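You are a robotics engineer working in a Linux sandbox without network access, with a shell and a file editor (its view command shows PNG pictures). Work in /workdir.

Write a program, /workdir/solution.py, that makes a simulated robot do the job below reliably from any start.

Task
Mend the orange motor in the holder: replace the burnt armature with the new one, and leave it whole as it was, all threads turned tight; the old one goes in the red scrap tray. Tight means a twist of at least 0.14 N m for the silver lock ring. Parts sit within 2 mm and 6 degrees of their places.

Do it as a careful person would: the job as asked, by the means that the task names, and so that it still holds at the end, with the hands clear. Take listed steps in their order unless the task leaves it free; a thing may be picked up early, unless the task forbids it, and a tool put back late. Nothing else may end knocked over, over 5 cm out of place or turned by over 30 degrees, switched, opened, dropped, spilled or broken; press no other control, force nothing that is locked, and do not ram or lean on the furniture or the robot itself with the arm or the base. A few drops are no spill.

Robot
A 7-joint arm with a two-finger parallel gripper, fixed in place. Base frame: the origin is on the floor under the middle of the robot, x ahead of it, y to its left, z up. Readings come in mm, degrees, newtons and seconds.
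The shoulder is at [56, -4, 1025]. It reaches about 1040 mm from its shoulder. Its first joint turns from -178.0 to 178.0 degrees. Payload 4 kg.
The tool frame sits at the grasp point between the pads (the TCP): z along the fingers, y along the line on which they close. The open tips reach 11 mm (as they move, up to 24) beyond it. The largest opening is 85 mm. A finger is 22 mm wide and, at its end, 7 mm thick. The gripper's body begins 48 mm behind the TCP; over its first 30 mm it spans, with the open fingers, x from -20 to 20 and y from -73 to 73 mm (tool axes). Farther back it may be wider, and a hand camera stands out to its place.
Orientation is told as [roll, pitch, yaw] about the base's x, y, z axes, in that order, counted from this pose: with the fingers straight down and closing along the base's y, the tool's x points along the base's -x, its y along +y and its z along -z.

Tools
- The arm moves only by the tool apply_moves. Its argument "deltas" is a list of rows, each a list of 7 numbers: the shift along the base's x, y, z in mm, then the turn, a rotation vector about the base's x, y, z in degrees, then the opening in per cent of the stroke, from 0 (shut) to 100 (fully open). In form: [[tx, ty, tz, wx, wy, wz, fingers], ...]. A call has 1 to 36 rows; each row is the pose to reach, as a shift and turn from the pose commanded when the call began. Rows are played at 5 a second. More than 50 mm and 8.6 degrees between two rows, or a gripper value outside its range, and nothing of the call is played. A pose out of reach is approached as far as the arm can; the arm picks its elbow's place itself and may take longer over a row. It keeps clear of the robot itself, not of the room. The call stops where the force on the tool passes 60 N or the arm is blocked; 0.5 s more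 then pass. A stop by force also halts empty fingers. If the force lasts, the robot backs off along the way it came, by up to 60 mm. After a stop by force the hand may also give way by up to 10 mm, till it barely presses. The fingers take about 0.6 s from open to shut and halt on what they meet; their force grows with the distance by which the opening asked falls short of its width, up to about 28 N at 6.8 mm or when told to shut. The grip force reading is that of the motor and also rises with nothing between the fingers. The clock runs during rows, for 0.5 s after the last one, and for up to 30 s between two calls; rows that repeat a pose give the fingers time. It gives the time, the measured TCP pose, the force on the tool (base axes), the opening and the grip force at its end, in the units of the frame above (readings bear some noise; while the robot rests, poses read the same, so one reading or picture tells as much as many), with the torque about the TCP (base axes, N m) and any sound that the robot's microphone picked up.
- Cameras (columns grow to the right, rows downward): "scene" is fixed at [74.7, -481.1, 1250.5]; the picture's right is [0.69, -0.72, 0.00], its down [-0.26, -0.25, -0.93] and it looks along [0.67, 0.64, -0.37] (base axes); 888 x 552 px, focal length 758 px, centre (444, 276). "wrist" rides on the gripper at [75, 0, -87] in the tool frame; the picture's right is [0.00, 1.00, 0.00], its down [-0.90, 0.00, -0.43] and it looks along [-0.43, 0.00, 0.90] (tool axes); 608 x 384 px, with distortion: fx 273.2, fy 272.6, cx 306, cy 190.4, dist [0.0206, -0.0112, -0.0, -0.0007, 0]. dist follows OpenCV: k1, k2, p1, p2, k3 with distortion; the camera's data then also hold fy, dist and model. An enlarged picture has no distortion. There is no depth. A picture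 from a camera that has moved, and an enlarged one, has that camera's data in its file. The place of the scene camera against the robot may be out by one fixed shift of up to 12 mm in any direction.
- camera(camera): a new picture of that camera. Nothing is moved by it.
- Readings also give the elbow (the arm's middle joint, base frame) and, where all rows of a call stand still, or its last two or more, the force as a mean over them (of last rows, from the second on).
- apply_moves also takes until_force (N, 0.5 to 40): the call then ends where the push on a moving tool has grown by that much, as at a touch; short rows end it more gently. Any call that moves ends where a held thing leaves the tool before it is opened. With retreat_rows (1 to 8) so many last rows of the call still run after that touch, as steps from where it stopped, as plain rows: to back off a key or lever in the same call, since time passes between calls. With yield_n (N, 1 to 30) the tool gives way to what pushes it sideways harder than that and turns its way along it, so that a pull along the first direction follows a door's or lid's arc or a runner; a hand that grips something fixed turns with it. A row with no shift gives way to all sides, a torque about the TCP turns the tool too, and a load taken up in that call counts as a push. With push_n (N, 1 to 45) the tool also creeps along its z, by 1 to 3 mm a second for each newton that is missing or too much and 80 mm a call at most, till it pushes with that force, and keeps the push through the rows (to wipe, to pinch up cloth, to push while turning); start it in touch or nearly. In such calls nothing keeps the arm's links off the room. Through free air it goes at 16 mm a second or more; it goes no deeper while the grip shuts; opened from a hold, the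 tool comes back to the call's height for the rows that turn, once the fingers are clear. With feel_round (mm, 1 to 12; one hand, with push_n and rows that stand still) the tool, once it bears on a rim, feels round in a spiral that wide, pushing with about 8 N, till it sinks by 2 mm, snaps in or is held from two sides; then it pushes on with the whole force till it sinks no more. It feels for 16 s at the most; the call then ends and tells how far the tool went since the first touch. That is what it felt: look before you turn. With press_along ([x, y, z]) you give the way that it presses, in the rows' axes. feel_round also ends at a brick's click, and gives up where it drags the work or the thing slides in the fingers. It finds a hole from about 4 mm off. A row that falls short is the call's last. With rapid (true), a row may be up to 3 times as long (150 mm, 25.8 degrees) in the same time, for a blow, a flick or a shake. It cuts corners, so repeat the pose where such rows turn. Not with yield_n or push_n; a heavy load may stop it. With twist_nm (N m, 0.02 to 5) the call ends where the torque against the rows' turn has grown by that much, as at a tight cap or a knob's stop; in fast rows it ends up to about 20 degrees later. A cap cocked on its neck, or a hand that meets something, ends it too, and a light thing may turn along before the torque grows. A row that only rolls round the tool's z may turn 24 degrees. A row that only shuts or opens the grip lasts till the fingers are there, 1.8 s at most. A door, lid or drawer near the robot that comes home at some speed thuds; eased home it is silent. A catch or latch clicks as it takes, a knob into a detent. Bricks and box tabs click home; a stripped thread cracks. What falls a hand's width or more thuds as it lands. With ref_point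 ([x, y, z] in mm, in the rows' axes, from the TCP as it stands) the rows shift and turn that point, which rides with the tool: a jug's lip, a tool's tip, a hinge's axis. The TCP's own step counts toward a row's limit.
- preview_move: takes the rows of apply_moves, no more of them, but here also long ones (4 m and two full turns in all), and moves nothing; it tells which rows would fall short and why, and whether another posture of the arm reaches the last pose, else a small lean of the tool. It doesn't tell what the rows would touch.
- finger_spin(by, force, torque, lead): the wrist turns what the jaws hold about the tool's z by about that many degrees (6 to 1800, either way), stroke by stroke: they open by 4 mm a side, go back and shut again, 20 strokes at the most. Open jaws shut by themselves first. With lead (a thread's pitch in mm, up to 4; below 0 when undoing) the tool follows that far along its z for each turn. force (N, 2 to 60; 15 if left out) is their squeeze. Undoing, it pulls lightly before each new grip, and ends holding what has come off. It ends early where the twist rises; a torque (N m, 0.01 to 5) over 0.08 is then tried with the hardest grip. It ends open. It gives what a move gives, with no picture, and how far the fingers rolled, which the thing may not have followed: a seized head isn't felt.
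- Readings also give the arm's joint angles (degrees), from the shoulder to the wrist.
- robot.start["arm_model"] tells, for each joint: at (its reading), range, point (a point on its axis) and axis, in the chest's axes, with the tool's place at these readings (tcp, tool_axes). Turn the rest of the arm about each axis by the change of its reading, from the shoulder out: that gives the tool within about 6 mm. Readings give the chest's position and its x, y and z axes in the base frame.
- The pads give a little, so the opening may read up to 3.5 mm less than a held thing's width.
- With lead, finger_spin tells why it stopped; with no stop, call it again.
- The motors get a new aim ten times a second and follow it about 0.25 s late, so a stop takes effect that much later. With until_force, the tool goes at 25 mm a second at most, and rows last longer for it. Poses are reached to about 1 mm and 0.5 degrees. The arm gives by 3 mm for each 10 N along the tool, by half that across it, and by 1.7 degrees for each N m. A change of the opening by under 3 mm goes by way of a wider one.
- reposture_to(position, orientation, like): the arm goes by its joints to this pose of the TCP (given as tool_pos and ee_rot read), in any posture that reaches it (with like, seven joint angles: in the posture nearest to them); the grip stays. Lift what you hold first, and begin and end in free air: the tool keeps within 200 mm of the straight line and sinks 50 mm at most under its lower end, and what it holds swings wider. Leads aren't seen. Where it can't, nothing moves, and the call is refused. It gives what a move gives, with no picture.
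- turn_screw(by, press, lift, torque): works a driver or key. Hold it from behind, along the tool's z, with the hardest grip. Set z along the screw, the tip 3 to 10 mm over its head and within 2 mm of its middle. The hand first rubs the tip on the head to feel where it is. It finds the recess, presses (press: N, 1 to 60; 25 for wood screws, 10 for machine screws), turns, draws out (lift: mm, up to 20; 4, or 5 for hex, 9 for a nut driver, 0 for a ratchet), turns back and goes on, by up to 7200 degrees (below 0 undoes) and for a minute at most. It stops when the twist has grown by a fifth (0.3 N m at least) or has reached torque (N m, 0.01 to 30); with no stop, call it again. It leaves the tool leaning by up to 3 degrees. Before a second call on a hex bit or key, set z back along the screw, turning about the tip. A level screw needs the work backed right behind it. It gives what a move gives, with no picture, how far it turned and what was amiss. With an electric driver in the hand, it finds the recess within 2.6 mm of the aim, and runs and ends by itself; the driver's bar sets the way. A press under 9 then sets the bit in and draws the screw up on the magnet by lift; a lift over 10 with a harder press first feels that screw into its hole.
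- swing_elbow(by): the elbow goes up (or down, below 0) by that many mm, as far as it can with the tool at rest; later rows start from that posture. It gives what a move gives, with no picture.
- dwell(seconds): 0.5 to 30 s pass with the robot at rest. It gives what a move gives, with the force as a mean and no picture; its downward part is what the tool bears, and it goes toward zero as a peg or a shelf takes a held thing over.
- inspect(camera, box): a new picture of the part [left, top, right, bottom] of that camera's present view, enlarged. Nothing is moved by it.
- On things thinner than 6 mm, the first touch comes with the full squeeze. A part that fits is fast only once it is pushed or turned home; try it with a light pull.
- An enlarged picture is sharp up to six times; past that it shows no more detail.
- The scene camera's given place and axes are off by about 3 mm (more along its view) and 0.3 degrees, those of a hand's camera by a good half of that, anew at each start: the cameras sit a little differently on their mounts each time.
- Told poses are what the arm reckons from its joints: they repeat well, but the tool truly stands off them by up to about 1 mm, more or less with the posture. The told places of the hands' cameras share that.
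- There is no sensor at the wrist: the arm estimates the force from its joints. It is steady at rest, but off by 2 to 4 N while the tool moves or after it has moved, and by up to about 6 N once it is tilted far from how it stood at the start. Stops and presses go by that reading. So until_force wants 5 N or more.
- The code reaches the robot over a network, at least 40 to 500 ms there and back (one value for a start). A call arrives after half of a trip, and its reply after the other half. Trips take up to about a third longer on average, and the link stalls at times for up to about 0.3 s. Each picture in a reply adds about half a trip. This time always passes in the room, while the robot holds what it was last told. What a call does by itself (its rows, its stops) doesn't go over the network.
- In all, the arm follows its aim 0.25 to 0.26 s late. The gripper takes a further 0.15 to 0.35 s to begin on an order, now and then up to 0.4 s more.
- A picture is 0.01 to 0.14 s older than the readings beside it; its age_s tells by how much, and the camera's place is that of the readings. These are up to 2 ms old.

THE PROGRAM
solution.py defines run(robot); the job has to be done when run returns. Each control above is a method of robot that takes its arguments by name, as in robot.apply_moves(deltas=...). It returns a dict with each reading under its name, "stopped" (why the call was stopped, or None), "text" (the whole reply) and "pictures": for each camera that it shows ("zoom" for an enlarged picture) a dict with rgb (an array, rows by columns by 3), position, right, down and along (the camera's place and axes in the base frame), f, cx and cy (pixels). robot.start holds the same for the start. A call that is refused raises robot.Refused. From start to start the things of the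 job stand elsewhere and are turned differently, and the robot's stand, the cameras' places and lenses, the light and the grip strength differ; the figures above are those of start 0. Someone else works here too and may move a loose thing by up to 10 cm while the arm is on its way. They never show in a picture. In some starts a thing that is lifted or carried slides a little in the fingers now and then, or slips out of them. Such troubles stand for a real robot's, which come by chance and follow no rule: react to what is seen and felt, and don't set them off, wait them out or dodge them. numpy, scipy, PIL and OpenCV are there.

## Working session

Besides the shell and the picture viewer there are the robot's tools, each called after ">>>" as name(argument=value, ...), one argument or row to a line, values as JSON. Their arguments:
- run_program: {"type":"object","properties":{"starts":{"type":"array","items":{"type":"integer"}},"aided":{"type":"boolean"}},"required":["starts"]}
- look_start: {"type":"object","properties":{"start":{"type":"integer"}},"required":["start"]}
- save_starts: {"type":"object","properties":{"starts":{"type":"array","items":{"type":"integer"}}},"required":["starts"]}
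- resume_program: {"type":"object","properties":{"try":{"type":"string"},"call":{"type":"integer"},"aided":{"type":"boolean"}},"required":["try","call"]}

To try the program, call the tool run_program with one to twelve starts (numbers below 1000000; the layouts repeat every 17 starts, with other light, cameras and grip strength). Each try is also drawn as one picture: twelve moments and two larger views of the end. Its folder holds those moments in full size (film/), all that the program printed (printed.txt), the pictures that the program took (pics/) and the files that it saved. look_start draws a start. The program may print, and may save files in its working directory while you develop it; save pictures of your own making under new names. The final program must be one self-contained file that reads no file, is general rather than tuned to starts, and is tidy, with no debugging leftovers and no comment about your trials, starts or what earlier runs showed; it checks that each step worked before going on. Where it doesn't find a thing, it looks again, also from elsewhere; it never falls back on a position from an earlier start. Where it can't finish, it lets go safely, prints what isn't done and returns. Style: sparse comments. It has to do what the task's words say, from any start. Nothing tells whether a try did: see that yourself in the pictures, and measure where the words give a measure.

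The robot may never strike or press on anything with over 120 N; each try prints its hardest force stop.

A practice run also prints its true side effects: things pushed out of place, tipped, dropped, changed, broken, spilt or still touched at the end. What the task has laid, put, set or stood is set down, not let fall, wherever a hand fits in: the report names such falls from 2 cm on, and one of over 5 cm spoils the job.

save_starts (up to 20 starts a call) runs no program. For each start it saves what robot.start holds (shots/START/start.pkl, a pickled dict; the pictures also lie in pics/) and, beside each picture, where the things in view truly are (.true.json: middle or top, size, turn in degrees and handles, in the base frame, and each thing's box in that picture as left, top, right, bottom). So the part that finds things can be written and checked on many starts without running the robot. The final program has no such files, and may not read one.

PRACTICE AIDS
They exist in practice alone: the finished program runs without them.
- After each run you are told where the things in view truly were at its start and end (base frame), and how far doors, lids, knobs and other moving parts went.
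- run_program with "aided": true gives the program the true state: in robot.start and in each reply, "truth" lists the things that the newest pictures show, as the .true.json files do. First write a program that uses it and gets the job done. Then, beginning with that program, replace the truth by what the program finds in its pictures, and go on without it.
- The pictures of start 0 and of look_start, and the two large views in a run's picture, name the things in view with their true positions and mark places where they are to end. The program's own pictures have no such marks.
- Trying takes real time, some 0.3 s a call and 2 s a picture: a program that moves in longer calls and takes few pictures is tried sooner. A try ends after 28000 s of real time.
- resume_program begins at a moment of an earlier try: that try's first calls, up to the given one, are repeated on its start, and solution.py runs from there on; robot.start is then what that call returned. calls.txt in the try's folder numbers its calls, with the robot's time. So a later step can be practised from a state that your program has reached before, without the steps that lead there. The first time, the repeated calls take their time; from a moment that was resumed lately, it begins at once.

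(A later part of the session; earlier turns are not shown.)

```bash
cd /workdir; ls; ls dev runs; wc -l dev/*.py; cat dev/mk.sh
```

```text
dev
pics
runs
s_a.png
s_b.png
s_w.png
shots
solution.py
start0
survey.py
v.png
dev:
arm.py
base.py
bench.py
calib.py
dbg.py
e1.py
e2.py
e3.py
e4.py
e5.py
e6.py
e7.py
e8.py
e9.py
fit.py
head.py
job.py
mk.sh
parts.py
sheet.py
stub.py
t_cal.py
t_map.py
t_scene.py
view.py

runs:
002_start1
003_start1
004_start1
005_start1
006_start1
007_start1
008_start1
009_start1
010_start1
011_start1
012_start0
012_start12
012_start13
012_start15
012_start4
012_start5
014_start15
014_start5
  131 dev/arm.py
  119 dev/base.py
   94 dev/bench.py
   31 dev/calib.py
   66 dev/dbg.py
   17 dev/e1.py
    8 dev/e2.py
   29 dev/e3.py
   30 dev/e4.py
   22 dev/e5.py
   32 dev/e6.py
   13 dev/e7.py
    5 dev/e8.py
   21 dev/e9.py
   63 dev/fit.py
   24 dev/head.py
  371 dev/job.py
   19 dev/parts.py
   17 dev/sheet.py
   49 dev/stub.py
   29 dev/t_cal.py
   15 dev/t_map.py
   19 dev/t_scene.py
   49 dev/view.py
 1273 total
#!/bin/bash
cd /workdir; cat "$@" > solution.py
```

```bash
cd /workdir; cat dev/head.py dev/arm.py dev/view.py dev/fit.py dev/parts.py
```

```text
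"""Replaces the armature of the brushed motor in the holder."""
from dataclasses import dataclass

import cv2
import numpy as np
from scipy.ndimage import gaussian_filter1d
from scipy.optimize import least_squares
from scipy.spatial.transform import Rotation as Rot

UP = np.array([0.0, 0.0, 1.0])
DOWN = np.diag([-1.0, 1.0, -1.0])
SHOULDER = np.array([56.0, -4.0, 1025.0])
WRIST_TO_TCP, WRIST_REACH = 309.5, 726.0
EYE = np.array([75.0, 0.0, -87.0])
EYE_AXES = np.array([[0.0, 1.0, 0.0], [-0.9026, 0.0, -0.4304], [-0.4304, 0.0, 0.9026]])
USUAL_BENCH = 760.0
WOOD = np.array([170.0, 140.0, 105.0])

# Heights above the bench, in mm.
CAN_RIM, BUSH_TOP, SHAFT_TOP, BLOCK_FOOT, TRAY_FLOOR, TRAY_RIM = 80.0, 102.5, 105.3, 6.0, 4.0, 24.0


class Trouble(Exception):
    pass


def wrap(a, period=360.0):
    return (a + period / 2) % period - period / 2


def at(xy, z):
    return np.array([xy[0], xy[1], z], float)


def heading(degrees):
    return np.array([np.cos(np.radians(degrees)), np.sin(np.radians(degrees))])


def bearing(v):
    return np.degrees(np.arctan2(v[1], v[0]))


def gap(a, b):
    return float(np.hypot(a[0] - b[0], a[1] - b[1]))


def outward_yaw(xy):
    """The yaw that puts the hand's camera on the side away from the robot."""
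    return bearing(np.asarray(xy[:2]) - SHOULDER[:2]) + 180


def posture(yaw, lean=0.0):
    """Tool axes for a yaw; a positive lean swings the fingers toward the camera's side."""
    return Rot.from_euler('z', yaw, degrees=True).as_matrix() @ DOWN @ Rot.from_euler('y', lean, degrees=True).as_matrix()


def tip_reach(opening):
    """How far the finger tips stand beyond the TCP."""
    return np.sqrt(57.14 ** 2 - (opening / 2 - 4.93) ** 2) - 33.0


def in_reach(pos, yaw, lean):
    return np.linalg.norm(pos - WRIST_TO_TCP * posture(yaw, lean)[:, 2] - SHOULDER) < WRIST_REACH


def hand_outline(opening):
    """Points on the outside of the hand and its camera, in the tool frame."""
    t, h = tip_reach(opening), opening / 2
    side = [(11, h, t), (11, h + 8, t), (11, h + 14, t - 6), (11, h + 15, t - 36), (15, h + 30, t - 45),
            (18, h + 33, t - 58), (20, 25, -48), (20, 72, -72), (38, 25, -75), (60, 20, -110)]
    points = [(sx * x, sy * y, z) for x, y, z in side for sx in (-1, 0, 1) for sy in (-1, 1)]
    return np.array(points + [(x, y, z) for x, z in ((55, -90), (75, -83), (96, -76), (106, -98)) for y in (-23, 0, 23)], float)


class Arm:
    """Absolute moves on top of the robot's relative rows."""

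    def __init__(self, robot):
        self.robot = robot
        self.read(robot.start)
        self.grip = min(100.0, self.width / 0.85)
        self.forget_aim()

    def read(self, reply):
        self.r = reply
        self.pos = np.array(reply['tool_pos'], float)
        self.R = Rot.from_euler('xyz', reply['ee_rot'], degrees=True).as_matrix() @ DOWN
        self.width = reply['width']
        self.last_joint = reply['joint angles'][6]
        return reply['stopped'] or ''

    def forget_aim(self):
        self.aim, self.aim_R, self.samples = self.pos.copy(), self.R.copy(), 1

    @property
    def yaw(self):
        return np.degrees(np.arctan2(-self.aim_R[0, 1], self.aim_R[1, 1]))

    @property
    def lean(self):
        return np.degrees(np.arctan2(self.aim_R[2, 0], -self.aim_R[2, 2]))

    def play(self, poses, settled=False, **options):
        """Plays (position, axes) rows and keeps track of the commanded pose; gives why it stopped."""
        rows = [[*map(float, p - self.aim), *map(float, Rot.from_matrix(R @ self.aim_R.T).as_rotvec(degrees=True)), float(self.grip)]
                for p, R in poses]
        stopped = self.read(self.robot.apply_moves(deltas=rows, **options))
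        way = poses[-1][0] - self.aim
        if "row's line" in stopped and np.linalg.norm(way) > 1 and np.allclose(poses[-1][1], self.aim_R, atol=0.02):
            self.aim = self.aim + way * (way @ (self.pos - self.aim)) / (way @ way)
        elif stopped and 'out of reach' not in stopped or 'push_n' in options:
            self.forget_aim()
        else:
            self.aim, self.aim_R = poses[-1][0].copy(), poses[-1][1].copy()
            if settled and not stopped:
                # The joints stick a little, so the commanded pose is averaged from many readings.
                self.samples = 1 if np.linalg.norm(self.pos - self.aim) > 2.5 else min(self.samples + 1, 8)
                self.aim += (self.pos - self.aim) / self.samples
                self.aim_R = Rot.from_rotvec(Rot.from_matrix(self.R @ self.aim_R.T).as_rotvec() / self.samples).as_matrix() @ self.aim_R
        return stopped

    def turn_to(self, yaw, pos):
        """The turn about the vertical to this yaw that leaves the last joint nearest its middle."""
        swing = wrap(outward_yaw(pos) - outward_yaw(self.pos))
        d = wrap(yaw - self.yaw)
        return min((d - 360, d, d + 360), key=lambda t: abs(self.last_joint + t - swing))

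    def go(self, pos, yaw=None, lean=None, opening=None, step=30.0, hold=2, **options):
        pos = np.asarray(pos, float)
        if opening is not None:
            self.grip = float(np.clip(opening / 0.85, 0, 100))
        lean = self.lean if lean is None else lean
        yaw0, start = self.yaw, self.aim.copy()
        turn = 0.0 if yaw is None else self.turn_to(yaw, pos)
        rest = Rot.from_matrix(posture(yaw0, lean).T @ self.aim_R).as_rotvec()
        angle = abs(turn) + np.degrees(np.linalg.norm(rest))
        n = int(max(1, np.ceil(np.linalg.norm(pos - start) / step), np.ceil(angle / 7.5)))
        poses = [(start + (pos - start) * k / n,
                  posture(yaw0 + turn * k / n, lean) @ Rot.from_rotvec(rest * (1 - k / n)).as_matrix()) for k in range(1, n + 1)]
        batch = 22 if angle > 165 else 36 - hold
        for k in range(0, n, batch):
            last = k + batch >= n
            stopped = self.play(poses[k:k + batch] + poses[-1:] * (hold * last), last and hold > 0, **options)
            if stopped:
                break
        return stopped

    def jaws(self, opening):
        self.grip = float(np.clip(opening / 0.85, 0, 100))
        return self.play([(self.aim, self.aim_R)] * 3)

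    def spin(self, **options):
        stopped = self.read(self.robot.finger_spin(**options))
        self.forget_aim()
        return stopped


def remount(pic, mount):
    """The camera's place and axes, corrected by a shift along the tool's axes and a turn about its own."""
    axes = np.array([pic['right'], pic['down'], pic['along']], float)
    return pic['position'] + axes.T @ EYE_AXES @ mount[:3], Rot.from_rotvec(mount[3:], degrees=True).as_matrix() @ axes


class View:
    """A picture with its camera."""

    def __init__(self, pic, mount=np.zeros(6), gains=1.0):
        self.pic = pic
        self.rgb = np.asarray(pic['rgb'], np.float32) * np.asarray(gains, np.float32)
        self.eye, self.axes = remount(pic, mount)
        self.K = np.array([[pic['f'], 0, pic['cx']], [0, pic.get('fy', pic['f']), pic['cy']], [0, 0, 1]], float)
        self.dist = np.array(pic.get('dist', np.zeros(5)), float)

    def depth(self, points):
        return (np.asarray(points, float) - self.eye) @ self.axes[2]

    def project(self, points):
        v = (np.asarray(points, float) - self.eye) @ self.axes.T
        z = np.maximum(v[..., 2], 1e-3)
        x, y = np.clip(v[..., 0] / z, -2, 2), np.clip(v[..., 1] / z, -2, 2)
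        k1, k2, p1, p2, k3 = self.dist
        r2 = x * x + y * y
        radial = 1 + r2 * (k1 + r2 * (k2 + r2 * k3))
        xd = x * radial + 2 * p1 * x * y + p2 * (r2 + 2 * x * x)
        yd = y * radial + 2 * p2 * x * y + p1 * (r2 + 2 * y * y)
        return np.stack([self.K[0, 0] * xd + self.K[0, 2], self.K[1, 1] * yd + self.K[1, 2]], -1) - 0.5

    def on_level(self, pixels, z):
        """Where the rays through these pixels meet the level z."""
        px = np.asarray(pixels, float) + 0.5
        xy = cv2.undistortPoints(px.reshape(-1, 1, 2), self.K, self.dist).reshape(px.shape)
        ray = np.concatenate([xy, np.ones(xy.shape[:-1] + (1,))], -1) @ self.axes
        return self.eye + ray * ((z - self.eye[2]) / ray[..., 2:])

    def sample(self, pixels, image=None):
        px = np.asarray(pixels, np.float32)
        image = self.rgb if image is None else image
        grid = px.reshape(-1, px.shape[-2] if px.ndim > 1 else 1, 2)
        out = cv2.remap(image, grid, None, cv2.INTER_LINEAR, borderMode=cv2.BORDER_CONSTANT, borderValue=0)
        return out.reshape(px.shape[:-1] + image.shape[2:])

    def inside(self, pixels, margin=0):
        h, w = self.rgb.shape[:2]
        return np.all((pixels >= margin) & (pixels <= np.array([w, h]) - 1 - margin), -1)


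def hues(rgb):
    green = rgb[..., 1] + 5
    return np.log((rgb[..., 0] + 5) / green), np.log((rgb[..., 2] + 5) / green)


def coloured(rgb, name, light=WOOD[1]):
    """Which pixels have the named colour; light is the green value of the bench in this picture."""
    r, b = hues(rgb)
    level = rgb[..., 1] / light
    return {'blue': lambda: (b > 0.45) & (r < -0.2),
            'green': lambda: (r < -0.3) & (b < -0.05),
            'red': lambda: (r > 0.7) & (b > -0.3),
            'copper': lambda: (r > 0.5) & (b < -0.5),
            'brass': lambda: (r > 0.0) & (r < 0.45) & (b < -0.55),
            'pale': lambda: (np.abs(r) < 0.12) & (b > -0.17) & (b < 0.25) & (level > 0.55),
            'dark': lambda: (rgb.max(-1) < 0.45 * light) & (np.abs(r) < 0.45),
            'wood': lambda: (np.abs(r - 0.19) < 0.11) & (np.abs(b + 0.28) < 0.16) & (level > 0.55)}[name]()


def spread(mask, cells):
    return cv2.dilate(mask.astype(np.uint8), cv2.getStructuringElement(cv2.MORPH_ELLIPSE, (2 * cells + 1,) * 2)) > 0


def shrink(mask, cells):
    return ~spread(~mask, cells)


def blobs(mask, least=1):
    n, labels, stats, centres = cv2.connectedComponentsWithStats(mask.astype(np.uint8))
    return [(centres[k], stats[k], labels == k) for k in range(1, n) if stats[k, 4] >= least]


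class Plan:
    """A view redrawn from straight above, true to scale at the level z."""

    def __init__(self, view, centre, z, half, cell):
        self.cell = cell
        n = int(half / cell)
        self.origin = np.asarray(centre[:2], float) - n * cell
        k = np.arange(2 * n + 1) * cell
        self.xy = np.stack(np.meshgrid(k, k), -1) + self.origin
        self.pixels = view.project(np.dstack([self.xy, np.full(self.xy.shape[:2], z)]))
        self.seen = view.inside(self.pixels)
        self.rgb = view.sample(self.pixels)

    def place(self, cell):
        return self.origin + np.asarray(cell, float) * self.cell


def trace(view, points, outward, reach, contrast):
    """Finds the edge near each model point; gives its pixel, the image normal and its strength."""
    t = np.linspace(-reach, reach, 2 * int(np.ceil(reach / 0.1)) + 1)
    line = view.project(points[:, None] + outward[:, None] * t[:, None])
    c = gaussian_filter1d(view.sample(line), 1.5, axis=1, order=1, mode='nearest')
    g = np.linalg.norm(c, axis=-1) if contrast is None else -c @ contrast
    g[~view.inside(line, 2)] = 0
    k = np.clip((g * (1 - 0.4 * (t / reach) ** 2)).argmax(1), 1, len(t) - 2)
    i = np.arange(len(k))
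    lo, mid, hi = g[i, k - 1], g[i, k], g[i, k + 1]
    sub = np.clip(0.5 * (hi - lo) / np.maximum(2 * mid - lo - hi, 1e-6), -1, 1)
    return points + outward * (t[k] + sub * (t[1] - t[0]))[:, None], mid


@dataclass(frozen=True)
class Part:
    name: str
    radius: float
    height: float
    seat: float      # its foot above the bench when it sits in the motor
    width: float     # between the pads
    tips: float      # the finger tips above its foot
    colour: str


RING = Part('lock ring', 22.0, 10.4, 75.0, 44.2, 1.8, 'pale')
BELL = Part('end bell', 17.5, 22.5, 80.0, 30.1, 5.0, 'blue')
SPACER = Part('spacer', 6.0, 8.0, 88.0, 12.2, 1.5, 'pale')
PLATE = Part('brush plate', 15.0, 10.3, 77.4, 22.7, 4.0, 'green')
BURNT = Part('burnt armature', 11.5, 73.3, 32.0, 7.7, 49.5, 'dark')
NEW = Part('new armature', 11.5, 73.3, 32.0, 7.7, 49.5, 'copper')
```

```bash
cd /workdir; cat dev/bench.py dev/calib.py
```

```text
def motor_guesses(view):
    """Places where the scene picture shows a bell-sized blue patch, those with orange under them first."""
    found = []
    for centre, box, _ in blobs(coloured(view.rgb, 'blue'), 12):
        p = view.on_level(centre, USUAL_BENCH + 93)
        size = box[2] * view.depth(p) / view.K[0, 0] / 30
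        if view.depth(p) > 200 and 300 < gap(p, SHOULDER) < 850 and 0.5 < size < 2:
            front = bearing(view.eye - p)
            can = [at(p[:2] + 17.5 * heading(front + a), USUAL_BENCH + h) for a in range(-70, 71, 10) for h in range(56, 72, 3)]
            r, b = hues(view.sample(view.project(can)))
            found.append((2 * min(np.mean(r - b > 0.9), 0.3) - abs(np.log(size)), p[:2]))
    return [xy for score, xy in sorted(found, key=lambda f: -f[0])]


def bells_from_above(view):
    """Pixels of the round, bell-sized blue patches."""
    out = []
    for centre, box, mask in blobs(spread(coloured(view.rgb, 'blue'), 1), 60):
        size = box[2:4] * view.depth(view.on_level(centre, USUAL_BENCH + 98)) / view.K[0, 0]
        if np.all((size > 24) & (size < 48)):
            out.append(box[:2] + (box[2:4] - 1) / 2)
    return out


def wood_colour(view, centre, z):
    plan = Plan(view, centre, z, 200, 4.0)
    rgb = plan.rgb[plan.seen & (plan.pixels[..., 1] < 225)]
    r, b = hues(rgb)
    rgb = rgb[(r > 0.02) & (r < 0.4) & (b < -0.08) & (b > -0.55)]
    if len(rgb) < 200:
        raise Trouble('the bench top is not to be seen')
    return np.median(rgb[rgb[:, 1] > np.percentile(rgb[:, 1], 30)], axis=0)


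def find_tray(view, centre, bench):
    """The middle of the red tray and the heading of its long side."""
    plan = Plan(view, centre, bench + TRAY_RIM, 450, 1.5)
    for _, _, mask in blobs(shrink(spread(coloured(plan.rgb, 'red') & plan.seen, 2), 2), 2500):
        middle, (a, b), angle = cv2.minAreaRect(np.argwhere(shrink(mask, 2))[:, ::-1].astype(np.float32))
        long, short = (max(a, b) + 5) * plan.cell, (min(a, b) + 5) * plan.cell
        if abs(long - 135) < 16 and abs(short - 100) < 16:
            return plan.place(middle), angle + 90 * (b > a)
    return None


def bare(rgb, light):
    """Cells of a plan that show plain wood, away from any sharp edge."""
    shade = np.log(cv2.GaussianBlur(rgb[..., 1], (0, 0), 1.0) + 5)
    return coloured(rgb, 'wood', light) & (np.hypot(*np.gradient(shade)) < 0.05)


class BenchMap:
    """How far each place on the bench is from clutter, and from the tall leaflet."""

    def __init__(self, views, centre, bench, known):
        self.bench = bench
        plans = [Plan(v, centre, bench, 420, 2.0) for v in views]
        self.plan = plans[0]
        wood, white = False, True
        for view, p in zip(views, plans):
            seen, light = p.seen & (p.pixels[..., 1] < 225), wood_colour(view, centre, bench)[1]
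            rgb = cv2.blur(p.rgb, (2, 2))
            wood = wood | bare(rgb, light) & seen
            white = white & (coloured(rgb, 'pale', light) | ~seen)
        top = np.zeros(wood.shape, np.uint8)
        biggest = max(blobs(shrink(wood, 2)), key=lambda b: b[1][4])[2]
        cv2.fillConvexPoly(top, cv2.convexHull(np.argwhere(biggest)[:, ::-1].astype(np.int32)), 1)
        self.top = spread(top, 3)
        self.wood = wood & self.top
        tall = np.zeros(wood.shape, np.uint8)
        for _, _, mask in blobs(shrink(white & ~wood & self.top & self.plan.seen, 2), 1000):
            cv2.fillConvexPoly(tall, cv2.convexHull(np.argwhere(mask)[:, ::-1].astype(np.int32)), 1)
        tall = spread(tall, 2)
        clutter = self.top & ~self.wood
        for xy, radius in known:
            clutter &= np.linalg.norm(self.plan.xy - xy, axis=-1) > radius
        self.clutter, self.tall, self.edge = (self.distances(m) for m in (spread(shrink(clutter, 1), 1), tall, ~self.top))

    def distances(self, mask):
        return np.minimum(cv2.distanceTransform((~mask).astype(np.uint8), cv2.DIST_L2, 5), 500) * self.plan.cell

    def look_up(self, table, xy):
        k = np.clip(np.round((np.asarray(xy)[..., :2] - self.plan.origin) / self.plan.cell).astype(int), 0, len(table) - 1)
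        return table[k[..., 1], k[..., 0]]

    def room(self, points, posts):
        """The least distance of these points from all that stands on the bench; posts are (xy, radius, height)."""
        height = points[..., 2] - self.bench
        room = np.minimum(np.maximum(self.look_up(self.clutter, points), height - 28), np.maximum(self.look_up(self.tall, points), height - 275))
        for xy, radius, top in posts:
            room = np.minimum(room, np.maximum(np.linalg.norm(points[..., :2] - xy, axis=-1) - radius, height - top))
        return room.min(-1)


def find_bush(view, near, z):
    """The middle of the brass bush on the bell, at the level z."""
    plan = Plan(view, near, z, 18, 0.2)
    discs = [box for _, box, _ in blobs(shrink(plan.rgb[..., 0] - plan.rgb[..., 2] > 15, 1), 400)
             if np.abs(box[2:4] * plan.cell - 10).max() < 2.5]
    if len(discs) != 1:
        return None
    circle = np.array([*plan.place(discs[0][:2] + (discs[0][2:4] - 1) / 2), 5.0])
    outward = np.array([at(heading(a), 0) for a in range(0, 360, 6)])
    for reach in (1.2, 0.5):
        edge, _ = trace(view, at(circle, z) + circle[2] * outward, outward, reach, np.array([1.0, 0.3, 0.0]))
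        fit = least_squares(lambda c: np.linalg.norm(edge[:, :2] - c[:2], axis=1) - c[2], circle, loss='soft_l1', f_scale=0.05)
        circle = fit.x
    return at(circle, z) if np.median(np.abs(fit.fun)) < 0.08 else None


def solve_mount(sightings, z=None):
    """The bush's place and the camera's mounting error, from (picture, direction in camera axes) pairs."""
    def misses(q):
        out = []
        for pic, ray in sightings:
            eye, axes = remount(pic, q[3:])
            v = axes @ (q[:3] - eye)
            out += list((v[:2] - ray[:2] / ray[2] * v[2]) / 0.12)
        return np.concatenate([out, q[3:6] / 2.0, q[6:] / 0.18, [0.0 if z is None else (q[2] - z) / 0.2]])
    pic, ray = sightings[-1]
    eye, axes = remount(pic, np.zeros(6))
    fit = least_squares(misses, np.concatenate([eye + ray @ axes, np.zeros(6)]), x_scale=[1] * 6 + [0.1] * 3)
    return fit.x[:3], fit.x[3:], 0.12 * np.abs(fit.fun[:2 * len(sightings)]).max()
```

```bash
cd /workdir; cat dev/job.py dev/dbg.py dev/stub.py
```

```text
class Slipped(Exception):
    pass


class Job:
    def __init__(self, robot):
        self.robot, self.arm = robot, Arm(robot)
        self.mount, self.gains, self.bench = np.zeros(6), 1.0, USUAL_BENCH
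        self.motor = self.map = self.tray = None
        self.stack = [BURNT, PLATE, SPACER, BELL, RING]
        self.places = {}
        self.held = None

    # Looking

    def look(self):
        return View(self.robot.camera(camera='wrist')['pictures']['wrist'], self.mount, self.gains)

    def zoom(self, point, span):
        v = EYE_AXES @ (self.arm.R.T @ (point - self.arm.pos) - EYE - self.mount[:3])
        lens = self.robot.start['pictures']['wrist']
        size = np.array(lens['rgb'].shape[1::-1], float)
        half = size / 2 * np.clip(lens['f'] * span / v[2] / size[1], 1 / 6, 1)
        middle = np.clip([lens['cx'], lens['cy']] + lens['f'] * v[:2] / v[2], half, size - half)
        box = [int(round(b)) for b in (*(middle - half), *(middle + half))]
        return View(self.robot.inspect(camera='wrist', box=box)['pictures']['zoom'], self.mount, self.gains)

    def overlook(self, xy, aside=0.0):
        """A picture straight down on the bench around xy, from above everything on it."""
        yaw = outward_yaw(xy)
        pos = at(xy + 130 * heading(yaw) + aside * heading(yaw + 90), self.bench + 292)
        self.rise()
        self.move(pos, yaw, 25.0, opening=None if self.held else 85.0, step=25.0 if self.held else 40.0)
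        return self.look()

    def find_motor(self):
        guesses = motor_guesses(View(self.robot.start['pictures']['scene']))[:3]
        for near in guesses + [SHOULDER[:2] + 620 * heading(a) for a in (0, -35, 35, -70, 70)]:
            first = self.overlook(near)
            seen = sorted((first.on_level(p, self.bench + 98) for p in bells_from_above(first)), key=lambda p: gap(p, near))
            for point in seen[:3]:
                # A drawing of the motor on the leaflet shifts differently between two views than the motor does.
                second = self.overlook(point[:2], 70.0)
                again = [second.on_level(p, self.bench + 98) for p in bells_from_above(second)]
                match = [p for p in again if gap(p, point) < 3 + 0.03 * gap(first.eye, second.eye)]
                if match:
                    self.motor = (match[0][:2] + point[:2]) / 2
                    self.gains = WOOD / wood_colour(second, self.motor, self.bench)
                    return
        raise Trouble('the motor is not to be found')

    def survey(self):
        views = [self.overlook(self.motor, aside) for aside in (110.0, -20.0)]
        self.note_loose_parts(views)
        known = [(self.motor, 52.0)] + [(xy, self.footprint(part)[0][0] + 10) for part, xy in self.places.items()]
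        self.map = BenchMap(views, self.motor, self.bench, known)
        self.tray = next(filter(None, (find_tray(v, self.motor, self.bench) for v in views)), self.tray)
        return views

    def calibrate(self):
        """Finds the motor's axis, the bench's height and the camera's true place on the hand."""
        sightings, near = [], self.motor
        yaw = outward_yaw(self.motor)
        for turn, back, height in ((0, 0, 190), (0, 55, 150), (0, 0, 128), (0, -25, 150), (110, 0, 128), (180, 0, 160), (180, 0, 128)):
            self.travel(at(near + back * heading(yaw), self.bench + height), yaw + turn, 0.0, 85.0)
            view = self.zoom(at(near, self.bench + BUSH_TOP), 50)
            bush = find_bush(view, near, self.bench + BUSH_TOP)
            if bush is not None:
                sightings.append((view.pic, view.axes @ (bush - view.eye)))
                near = bush[:2] if len(sightings) == 1 else near
        if len(sightings) < 5:
            raise Trouble("the motor's top is not to be seen clearly")
        bush, self.mount, _ = solve_mount(sightings)
        self.motor, self.bench = bush[:2], bush[2] - BUSH_TOP
        self.feel_bench()
        bush, self.mount, miss = solve_mount(sightings, self.bench + BUSH_TOP)
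        self.motor = bush[:2]
        if miss > 0.8:
            raise Trouble('the views of the motor do not agree')

    def feel_bench(self):
        for _ in range(3):
            xy, yaw = self.free_spot(SPACER)
            self.travel(at(xy, self.carry_height()), yaw, 0.0, 0.0)
            if self.spot_is_bare(xy):
                self.move(at(xy, self.bench + tip_reach(0) + 10))
                self.arm.go(at(xy, self.bench + tip_reach(0) - 8), step=1.0, hold=0, until_force=5)
                felt = self.arm.pos[2] - tip_reach(0)
                if abs(felt - self.bench) < 7:
                    self.bench = self.map.bench = felt
                    return
            self.survey()
        raise Trouble('no bare place on the bench to feel')

    # Getting about

    @staticmethod
    def footprint(part):
        return [(34.0, 21.0), (12.0, 80.0)] if part is NEW else [(part.radius, part.height)]

    def posts(self, leave_out=None):
        posts = [(self.motor, 48.0, 24.0), (self.motor, 27.0, 55.0), (self.motor, 22.0, 86.0), (self.motor, 15.0, 106.0)]
        return posts + [(xy, *size) for part, xy in self.places.items() if part is not leave_out for size in self.footprint(part)]

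    def hand_room(self, pos, yaw, lean, opening, leave_out=None):
        return self.map.room(np.asarray(pos)[..., None, :] + hand_outline(opening) @ posture(yaw, lean).T, self.posts(leave_out))

    def carry_height(self):
        below = 0.0 if self.held is None else max(0.0, self.foot[2])
        return self.bench + max(SHAFT_TOP + 40, (SHAFT_TOP + 14 if self.held not in (NEW, BURNT) else CAN_RIM + 12) + below)

    def move(self, pos, yaw=None, lean=None, **options):
        stopped = self.arm.go(pos, yaw, lean, **options)
        self.check_hold(stopped)
        if stopped and np.linalg.norm(self.arm.pos - pos) > 4:
            raise Trouble(f'the arm was stopped on its way ({stopped})')

    def check_hold(self, stopped=''):
        if self.held and (self.arm.width < self.held.width - 3 or 'left the' in stopped):
            raise Slipped

    def rise(self, step=12.0):
        if self.arm.aim[2] < self.carry_height() - 1:
            self.move(at(self.arm.aim, self.carry_height()), step=step, hold=0)

    def travel(self, pos, yaw, lean=0.0, opening=None):
        """Up, across and down; the hand turns away from the leaflet where it would swing too near."""
        arm = self.arm
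        if gap(arm.aim, pos) > 60 or abs(wrap(yaw - arm.yaw)) > 10 or arm.aim[2] < self.bench + SHAFT_TOP + 15:
            self.rise()
        over = at(pos, max(pos[2], min(self.carry_height(), arm.aim[2] + 1)))
        step = 18.0 if self.held else 35.0
        turn = arm.turn_to(yaw, pos)
        route = [arm.aim + (over - arm.aim) * s + hand_outline(85) @ posture(arm.yaw + turn * s, lean).T for s in np.linspace(0, 1, 20)]
        if abs(turn) > 25 and self.map.look_up(self.map.tall, np.array(route)).min() < 15:
            hub = at(self.motor + 75 * heading(outward_yaw(self.motor) + 60), max(over[2], self.carry_height()))
            self.move(hub, lean=lean, step=step, hold=0)
            self.move(hub, yaw, hold=0)
        self.move(over, yaw, lean, opening=opening, step=step, hold=3)
        if over[2] > pos[2] + 0.5:
            self.move(pos, step=step / 2, hold=3)

    def free_spot(self, part):
        """The bare place near the motor with the most room for this part and the hand."""
        k = np.arange(-180, 181, 10.0)
        xy = np.stack(np.meshgrid(k, k), -1).reshape(-1, 2) + self.motor
        reach = np.linalg.norm(xy - SHOULDER[:2], axis=1)
        xy = xy[(reach < 690) & (reach > 380) & (self.map.look_up(self.map.edge, xy) > part.radius + 30)]
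        foot = np.column_stack([xy, np.full(len(xy), self.bench)])
        own = self.map.room(foot[:, None], self.posts()) - part.radius
        best = None
        for turn in (0, -30, 30, -60, 60, -90, 90):
            yaw = outward_yaw(self.motor) + turn
            hand = self.hand_room(foot + UP * (part.tips + tip_reach(part.width)), yaw, 0.0, part.width + 18)
            merit = np.minimum(np.minimum(own, hand + 8), 30) - 0.04 * np.linalg.norm(xy - self.motor, axis=1) - 0.03 * abs(turn)
            merit += 0.05 * np.minimum(self.map.look_up(self.map.edge, xy), 80)
            k = merit.argmax()
            if min(own[k], hand[k]) > 5 and (best is None or merit[k] > best[0]):
                best = merit[k], xy[k], yaw
        if best is None:
            raise Trouble(f'no room on the bench for the {part.name}')
        return best[1:]

    def spot_is_bare(self, xy):
        view = self.look()
        plan = Plan(view, xy, self.bench, 24, 2.0)
        open_to_view = plan.seen & (plan.pixels[..., 1] < 180)
        wood = coloured(cv2.blur(plan.rgb, (2, 2)), 'wood', 0.7 * wood_colour(view, xy, self.bench)[1])
        return np.sum(open_to_view & ~wood) < 20

    # Taking hold

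    def grasp_pose(self, part, foot, yaw, lean):
        tips = foot + UP * (part.tips + 8 * np.sin(np.radians(abs(lean))))
        return tips - tip_reach(part.width) * posture(yaw, lean)[:, 2]

    def choose_grasp(self, part, foot, yaws):
        """The yaw and lean, within reach, with the most room round the hand."""
        options = []
        for yaw in yaws:
            leans = [lean for lean in (0, 6, -6, 12, -12, 18, -18, 24, -24)
                     if in_reach(at(self.grasp_pose(part, foot, yaw, lean), self.bench + (168 if part.height > 50 else 148)), yaw, lean)]
            if leans:
                room = self.hand_room(self.grasp_pose(part, foot, yaw, leans[0]), yaw, leans[0], part.width + 16, part)
                options.append((min(room, 14) - 0.4 * abs(leans[0]) - 0.02 * abs(wrap(yaw - outward_yaw(foot))), yaw, leans[0]))
        if not options:
            raise Trouble(f'the {part.name} is out of reach')
        return max(options)[1:]

    def close_on(self, part, foot):
        arm = self.arm
        goal = self.grasp_pose(part, foot, arm.yaw, arm.lean)
        arm.go(goal, step=3.0, hold=3, until_force=8)
        if np.linalg.norm(arm.pos - goal) > 1.8:
            return False
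        arm.jaws(0)
        if abs(arm.width - part.width) > 1.2:
            arm.jaws(part.width + 16)
            return False
        self.held = part
        self.foot, self.axis = arm.R.T @ (foot - arm.pos) * [1, 0, 1], arm.R.T @ UP
        return True

    def let_go(self):
        part, self.held = self.held, None
        self.arm.jaws(self.arm.width + 14)
        self.move(self.arm.aim + UP * (part.height - part.tips + 8), step=6.0, hold=3)

    def upright_pose(self, foot, yaw):
        """The tool's position and lean that stand the held part upright at this place."""
        lean = np.degrees(np.arctan2(self.axis[0], -self.axis[2]))
        return foot - posture(yaw, lean) @ self.foot, lean

    def motor_yaw(self):
        return outward_yaw(self.motor)

    def take_from_motor(self, part):
        foot = at(self.motor, self.bench + part.seat)
        for _ in range(3):
            yaw = self.motor_yaw()
            self.travel(at(self.motor, self.bench + 135), yaw, 0.0, part.width + 16)
            seen = self.measure_standing(part, foot)
            if part is PLATE:
                self.plate_heading = self.plate_turn = seen.heading
                self.move(self.arm.aim, yaw + wrap(seen.heading - 90 - yaw, 180))
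            self.move(self.grasp_pose(part, foot, 0, 0) + 8 * UP, step=8.0)
            if self.close_on(part, foot):
                self.stack.remove(part)
                self.rise(5.0)
                return
        raise Trouble(f'the {part.name} cannot be gripped in the motor')

    def take_from_bench(self, part):
        for _ in range(6):
            if part not in self.places:
                self.search(part)
            foot = at(self.places[part], self.bench + BLOCK_FOOT * (part is NEW))
            yaws = [self.plate_turn - 90, self.plate_turn + 90] if part is PLATE else outward_yaw(foot) + np.arange(-150, 151, 15)
            yaw, lean = self.choose_grasp(part, foot, yaws)
            hover = self.grasp_pose(part, foot, yaw, lean) + UP * (part.height - part.tips + 14)
            self.travel(at(hover, self.carry_height()), yaw, lean, part.width + 16)
            if self.still_there(part, foot):
                self.move(hover, step=15.0, hold=3)
                seen = self.measure_standing(part, foot)
                if seen:
                    if part is PLATE:
                        self.plate_turn += wrap(seen.heading - self.plate_turn, 180)
                        yaw += wrap(self.plate_turn - 90 - yaw, 180)
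                    self.move(at(self.grasp_pose(part, seen.foot, yaw, lean), hover[2] - 4), yaw)
                    if self.close_on(part, seen.foot):
                        del self.places[part]
                        self.move(self.arm.aim + 20 * UP, step=4.0, hold=0)
                        return
            del self.places[part]
        raise Trouble(f'the {part.name} cannot be picked up')

    # Putting down

    def lower_to(self, foot, slack, step=1.5):
        """Lowers the held part till it touches; gives how far above this place its foot then is."""
        goal, _ = self.upright_pose(foot, self.arm.yaw)
        self.check_hold(self.arm.go(goal - slack * UP, step=step, hold=0, until_force=6))
        return self.arm.pos[2] - goal[2]

    def park(self, part):
        for _ in range(3):
            xy, yaw = self.free_spot(part)
            foot, yaw0 = at(xy, self.bench), self.arm.yaw
            pos, lean = self.upright_pose(foot, yaw)
            self.travel(at(pos, self.carry_height()), yaw, lean)
            if part is PLATE:
                self.plate_turn += wrap(yaw - yaw0)
            if self.spot_is_bare(xy):
                self.measure_held()
                pos, lean = self.upright_pose(foot, yaw)
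                self.move(pos + 12 * UP, lean=lean, step=14.0, until_force=15)
                if abs(self.lower_to(foot, 6)) < 5:
                    self.let_go()
                    self.places[part] = xy
                    return
            self.survey()
        raise Trouble(f'the {part.name} cannot be put down')

    def scrap(self):
        middle, long_side = self.tray
        options = []
        for k in range(4):
            way, lean = long_side + 90 * k, 42.0
            tips = at(middle - 14 * heading(way), self.bench + TRAY_FLOOR + 18)
            pos = tips - tip_reach(7.7) * posture(way + 180, lean)[:, 2]
            if in_reach(at(pos, self.carry_height()), way + 180, lean + 0) and abs(wrap(way + 180 - outward_yaw(middle))) < 135:
                room = min(self.hand_room(pos + 22 * UP, way + 180, lean, 25), 20)
                options.append((room + 6 * (k % 2 == 0) - 0.05 * abs(wrap(way + 180 - outward_yaw(middle))), way + 180, lean, pos))
        _, yaw, lean, pos = max(options, key=lambda o: o[0])
        self.travel(at(pos, self.carry_height()), yaw, 0.0)
        self.move(at(pos, self.carry_height()), yaw, lean)
        self.look()
        self.move(pos + 40 * UP, step=14.0)
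        self.arm.go(pos, step=2.5, hold=0, until_force=6)
        self.held = None
        self.arm.jaws(24)
        self.move(self.arm.aim + 25 * (UP - self.arm.aim_R[:, 2]), step=8.0, hold=0)
        self.rise()
        self.move(self.arm.aim, lean=0.0)
        self.look()

    def fit_in(self, part):
        seat = at(self.motor, self.bench + part.seat + 3.2 * (part is RING))
        yaw = self.motor_yaw()
        if part is PLATE:
            yaw = self.arm.yaw + wrap(self.plate_heading - self.plate_turn)
        pos, lean = self.upright_pose(seat, yaw)
        self.travel(at(pos, self.carry_height()), yaw, lean)
        self.measure_held()
        pos, lean = self.upright_pose(seat, yaw)
        entry = self.bench + (CAN_RIM if part is NEW else SHAFT_TOP) + 4 - seat[2]
        self.move(pos + entry * UP, lean=lean, step=4.0, hold=3)
        high = self.lower_to(seat, 4)
        if high > 1.5:
            raise Trouble(f'the {part.name} does not go in')
        self.let_go()
        self.stack.append(part)
        self.travel(at(self.motor, self.bench + 135), self.arm.yaw)
        self.measure_standing(part, seat)

    # The ring's thread

    def grip_ring(self, foot_height):
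        self.travel(at(self.motor, self.bench + 135), self.motor_yaw(), 0.0, RING.width + 20)
        self.measure_standing(RING, at(self.motor, self.bench + foot_height))
        self.move(self.grasp_pose(RING, at(self.motor, self.bench + foot_height), 0, 0), step=6.0, hold=3)

    def undo_ring(self):
        self.grip_ring(RING.seat)
        for _ in range(5):
            if 'come off' in self.arm.spin(by=-1800, force=40, lead=-1.0):
                self.arm.grip, self.held = 0.0, RING
                self.foot, self.axis = np.array([0, 0, tip_reach(RING.width) + RING.tips]), np.array([0, 0, -1.0])
                self.stack.remove(RING)
                self.move(at(self.motor, self.carry_height()), lean=0.0, step=4.0)
                return
        raise Trouble('the lock ring does not come off')

    def tighten_ring(self):
        self.grip_ring(RING.seat + 1.5)
        for _ in range(5):
            if 'torque' in self.arm.spin(by=1800, force=40, torque=0.3, lead=1.0):
                break
        self.arm.spin(by=90, force=40, torque=0.3, lead=1.0)
        self.arm.grip = 80.0
        self.rise()

    def mend(self):
        self.find_motor()
        self.survey()
        self.calibrate()
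        self.undo_ring()
        self.park(RING)
        for part in (BELL, SPACER, PLATE):
            self.take_from_motor(part)
            self.park(part)
        self.survey()
        self.take_from_motor(BURNT)
        self.scrap()
        for part in (NEW, PLATE, SPACER, BELL, RING):
            self.take_from_bench(part)
            self.fit_in(part)
        self.tighten_ring()
        self.survey()


import builtins, pickle, traceback
TRUTH, DATA, STATE = {}, [], {}
KEYS = {'silver lock ring': 'lock ring', 'blue end bell': 'end bell', 'cream shaft spacer': 'spacer', 'green brush plate': 'brush plate',
        'burnt armature': 'burnt armature', 'new armature': 'new armature', 'red scrap tray': 'tray', 'beech block': 'block', 'motor leaflet': 'leaflet'}


def log(*a):
    with open('log.txt', 'a') as f:
        builtins.print(*[np.round(x, 2).tolist() if isinstance(x, (np.ndarray, float)) else x for x in a], file=f)


class Spy:
    def __init__(self, robot):
        self._r, self.start, self.Refused, self.n = robot, robot.start, robot.Refused, 0
        self.note('start', {}, robot.start)

    def note(self, name, kw, r):
        import sys
        job = STATE.get('job')
        frames = []
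        f = sys._getframe()
        while f:
            if isinstance(f.f_locals.get('self'), Job) and f.f_code.co_name not in ('inner', 'mend'):
                frames.append(f.f_code.co_name)
            f = f.f_back
        where = '<'.join(frames)
        moved = []
        for t in r.get('truth', []):
            k = KEYS.get(t['name'])
            if k and 'centre' in t:
                old = TRUTH.get(k)
                if old is None or np.abs(np.subtract(old['centre'], t['centre'])).max() > 1.5 or abs(old.get('tilt', 0) - t.get('tilt', 0)) > 2:
                    moved.append(k)
                TRUTH[k] = t
        held = job.held.name if job and job.held else None
        line = f"{self.n} t={r.get('clock', '')} {name} {where}"
        if 'tool_pos' in r and name not in ('camera', 'inspect'):
            line += f" pos={r['tool_pos']} rot={r['ee_rot']} F={r['contact_force']} w={r['width']} q7={r['joint angles'][6]}"
            skip = ('chest', 'elbow', 'joint', 'clock', 'tool_pos', 'ee_rot', 'contact_force', 'wrist_torque', 'width', 'grip_force', 'mean force')
            extra = ' | '.join(l for l in r['text'].splitlines() if not l.startswith(skip))
            extra = extra.replace("the force on the tool changed by as much as was asked; the commanded pose now lies on the row's line, as far along as the tool got", 'TOUCH')
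            if extra:
                line += ' !! ' + extra
            if held in TRUTH and any(KEYS.get(t['name']) == held for t in r.get('truth', [])):
                R = Rot.from_euler('xyz', r['ee_rot'], degrees=True).as_matrix() @ DOWN
                line += f" HELD {held} {np.round(R.T @ (np.array(TRUTH[held]['centre']) - r['tool_pos']), 1).tolist()} tilt {TRUTH[held].get('tilt')}"
        for k in moved:
            if k != held:
                line += f" MOVED {k} {TRUTH[k]['centre']} yaw {TRUTH[k].get('yaw')} tilt {TRUTH[k].get('tilt')}"
        log(line)
        if name in ('camera', 'inspect') and job:
            pic = dict(next(iter(r['pictures'].values())))
            pic['rgb'] = cv2.imencode('.png', np.asarray(pic['rgb'], np.uint8))[1]
            DATA.append(dict(n=self.n, where=where, pic=pic, held=held, truth=dict(TRUTH), pos=job.arm.pos, R=job.arm.R, width=job.arm.width,
                             mount=job.mount, gains=job.gains, bench=job.bench, motor=job.motor, tag=STATE.pop('tag', None),
                             foot=getattr(job, 'foot', None), axis=getattr(job, 'axis', None)))

    def __getattr__(self, name):
        def call(**kw):
            r = getattr(self._r, name)(**kw)
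            self.n += 1
            self.note(name, kw, r)
            return r
        return call


from types import SimpleNamespace


class Aided(Job):
    def true_xy(self, part):
        return np.array(TRUTH[part.name]['centre'][:2]) + getattr(self, 'bias', 0)

    def calibrate(self):
        super().calibrate()
        self.bias = self.motor - TRUTH['end bell']['centre'][:2]
        log('CAL', self.bias, self.bench, self.mount)

    def note_loose_parts(self, views):
        for part in [NEW] if self.map is None else list(self.places):
            self.places[part] = self.true_xy(part)

    def search(self, part):
        self.survey()
        self.places[part] = self.true_xy(part)
        if part is PLATE:
            self.plate_turn = TRUTH[part.name]['yaw']

    def still_there(self, part, foot):
        STATE['tag'] = part.name, foot
        self.zoom(foot, 110)
        return gap(self.true_xy(part), foot) < 5

    def measure_standing(self, part, foot):
        STATE['tag'] = part.name, foot
        self.zoom(foot + UP * min(part.height * 0.7, part.height - 3), 2 * part.radius + 20 if part.height < 50 else 56)
        if gap(self.true_xy(part), foot) < 6:
            return SimpleNamespace(foot=at(self.true_xy(part), foot[2]), heading=TRUTH[part.name]['yaw'])

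    def measure_held(self):
        part, a = self.held, self.arm
        STATE['tag'] = part.name, None
        self.zoom(a.pos + a.R @ (self.foot + self.axis * part.height * 0.6), 2 * part.radius + 20 if part.height < 50 else 70)


def run(robot):
    job = STATE['job'] = Aided(Spy(robot))
    try:
        job.mend()
    except Exception:
        log(traceback.format_exc()[-700:])
        job.look()
    pickle.dump(DATA, open('data.pkl', 'wb'))
```

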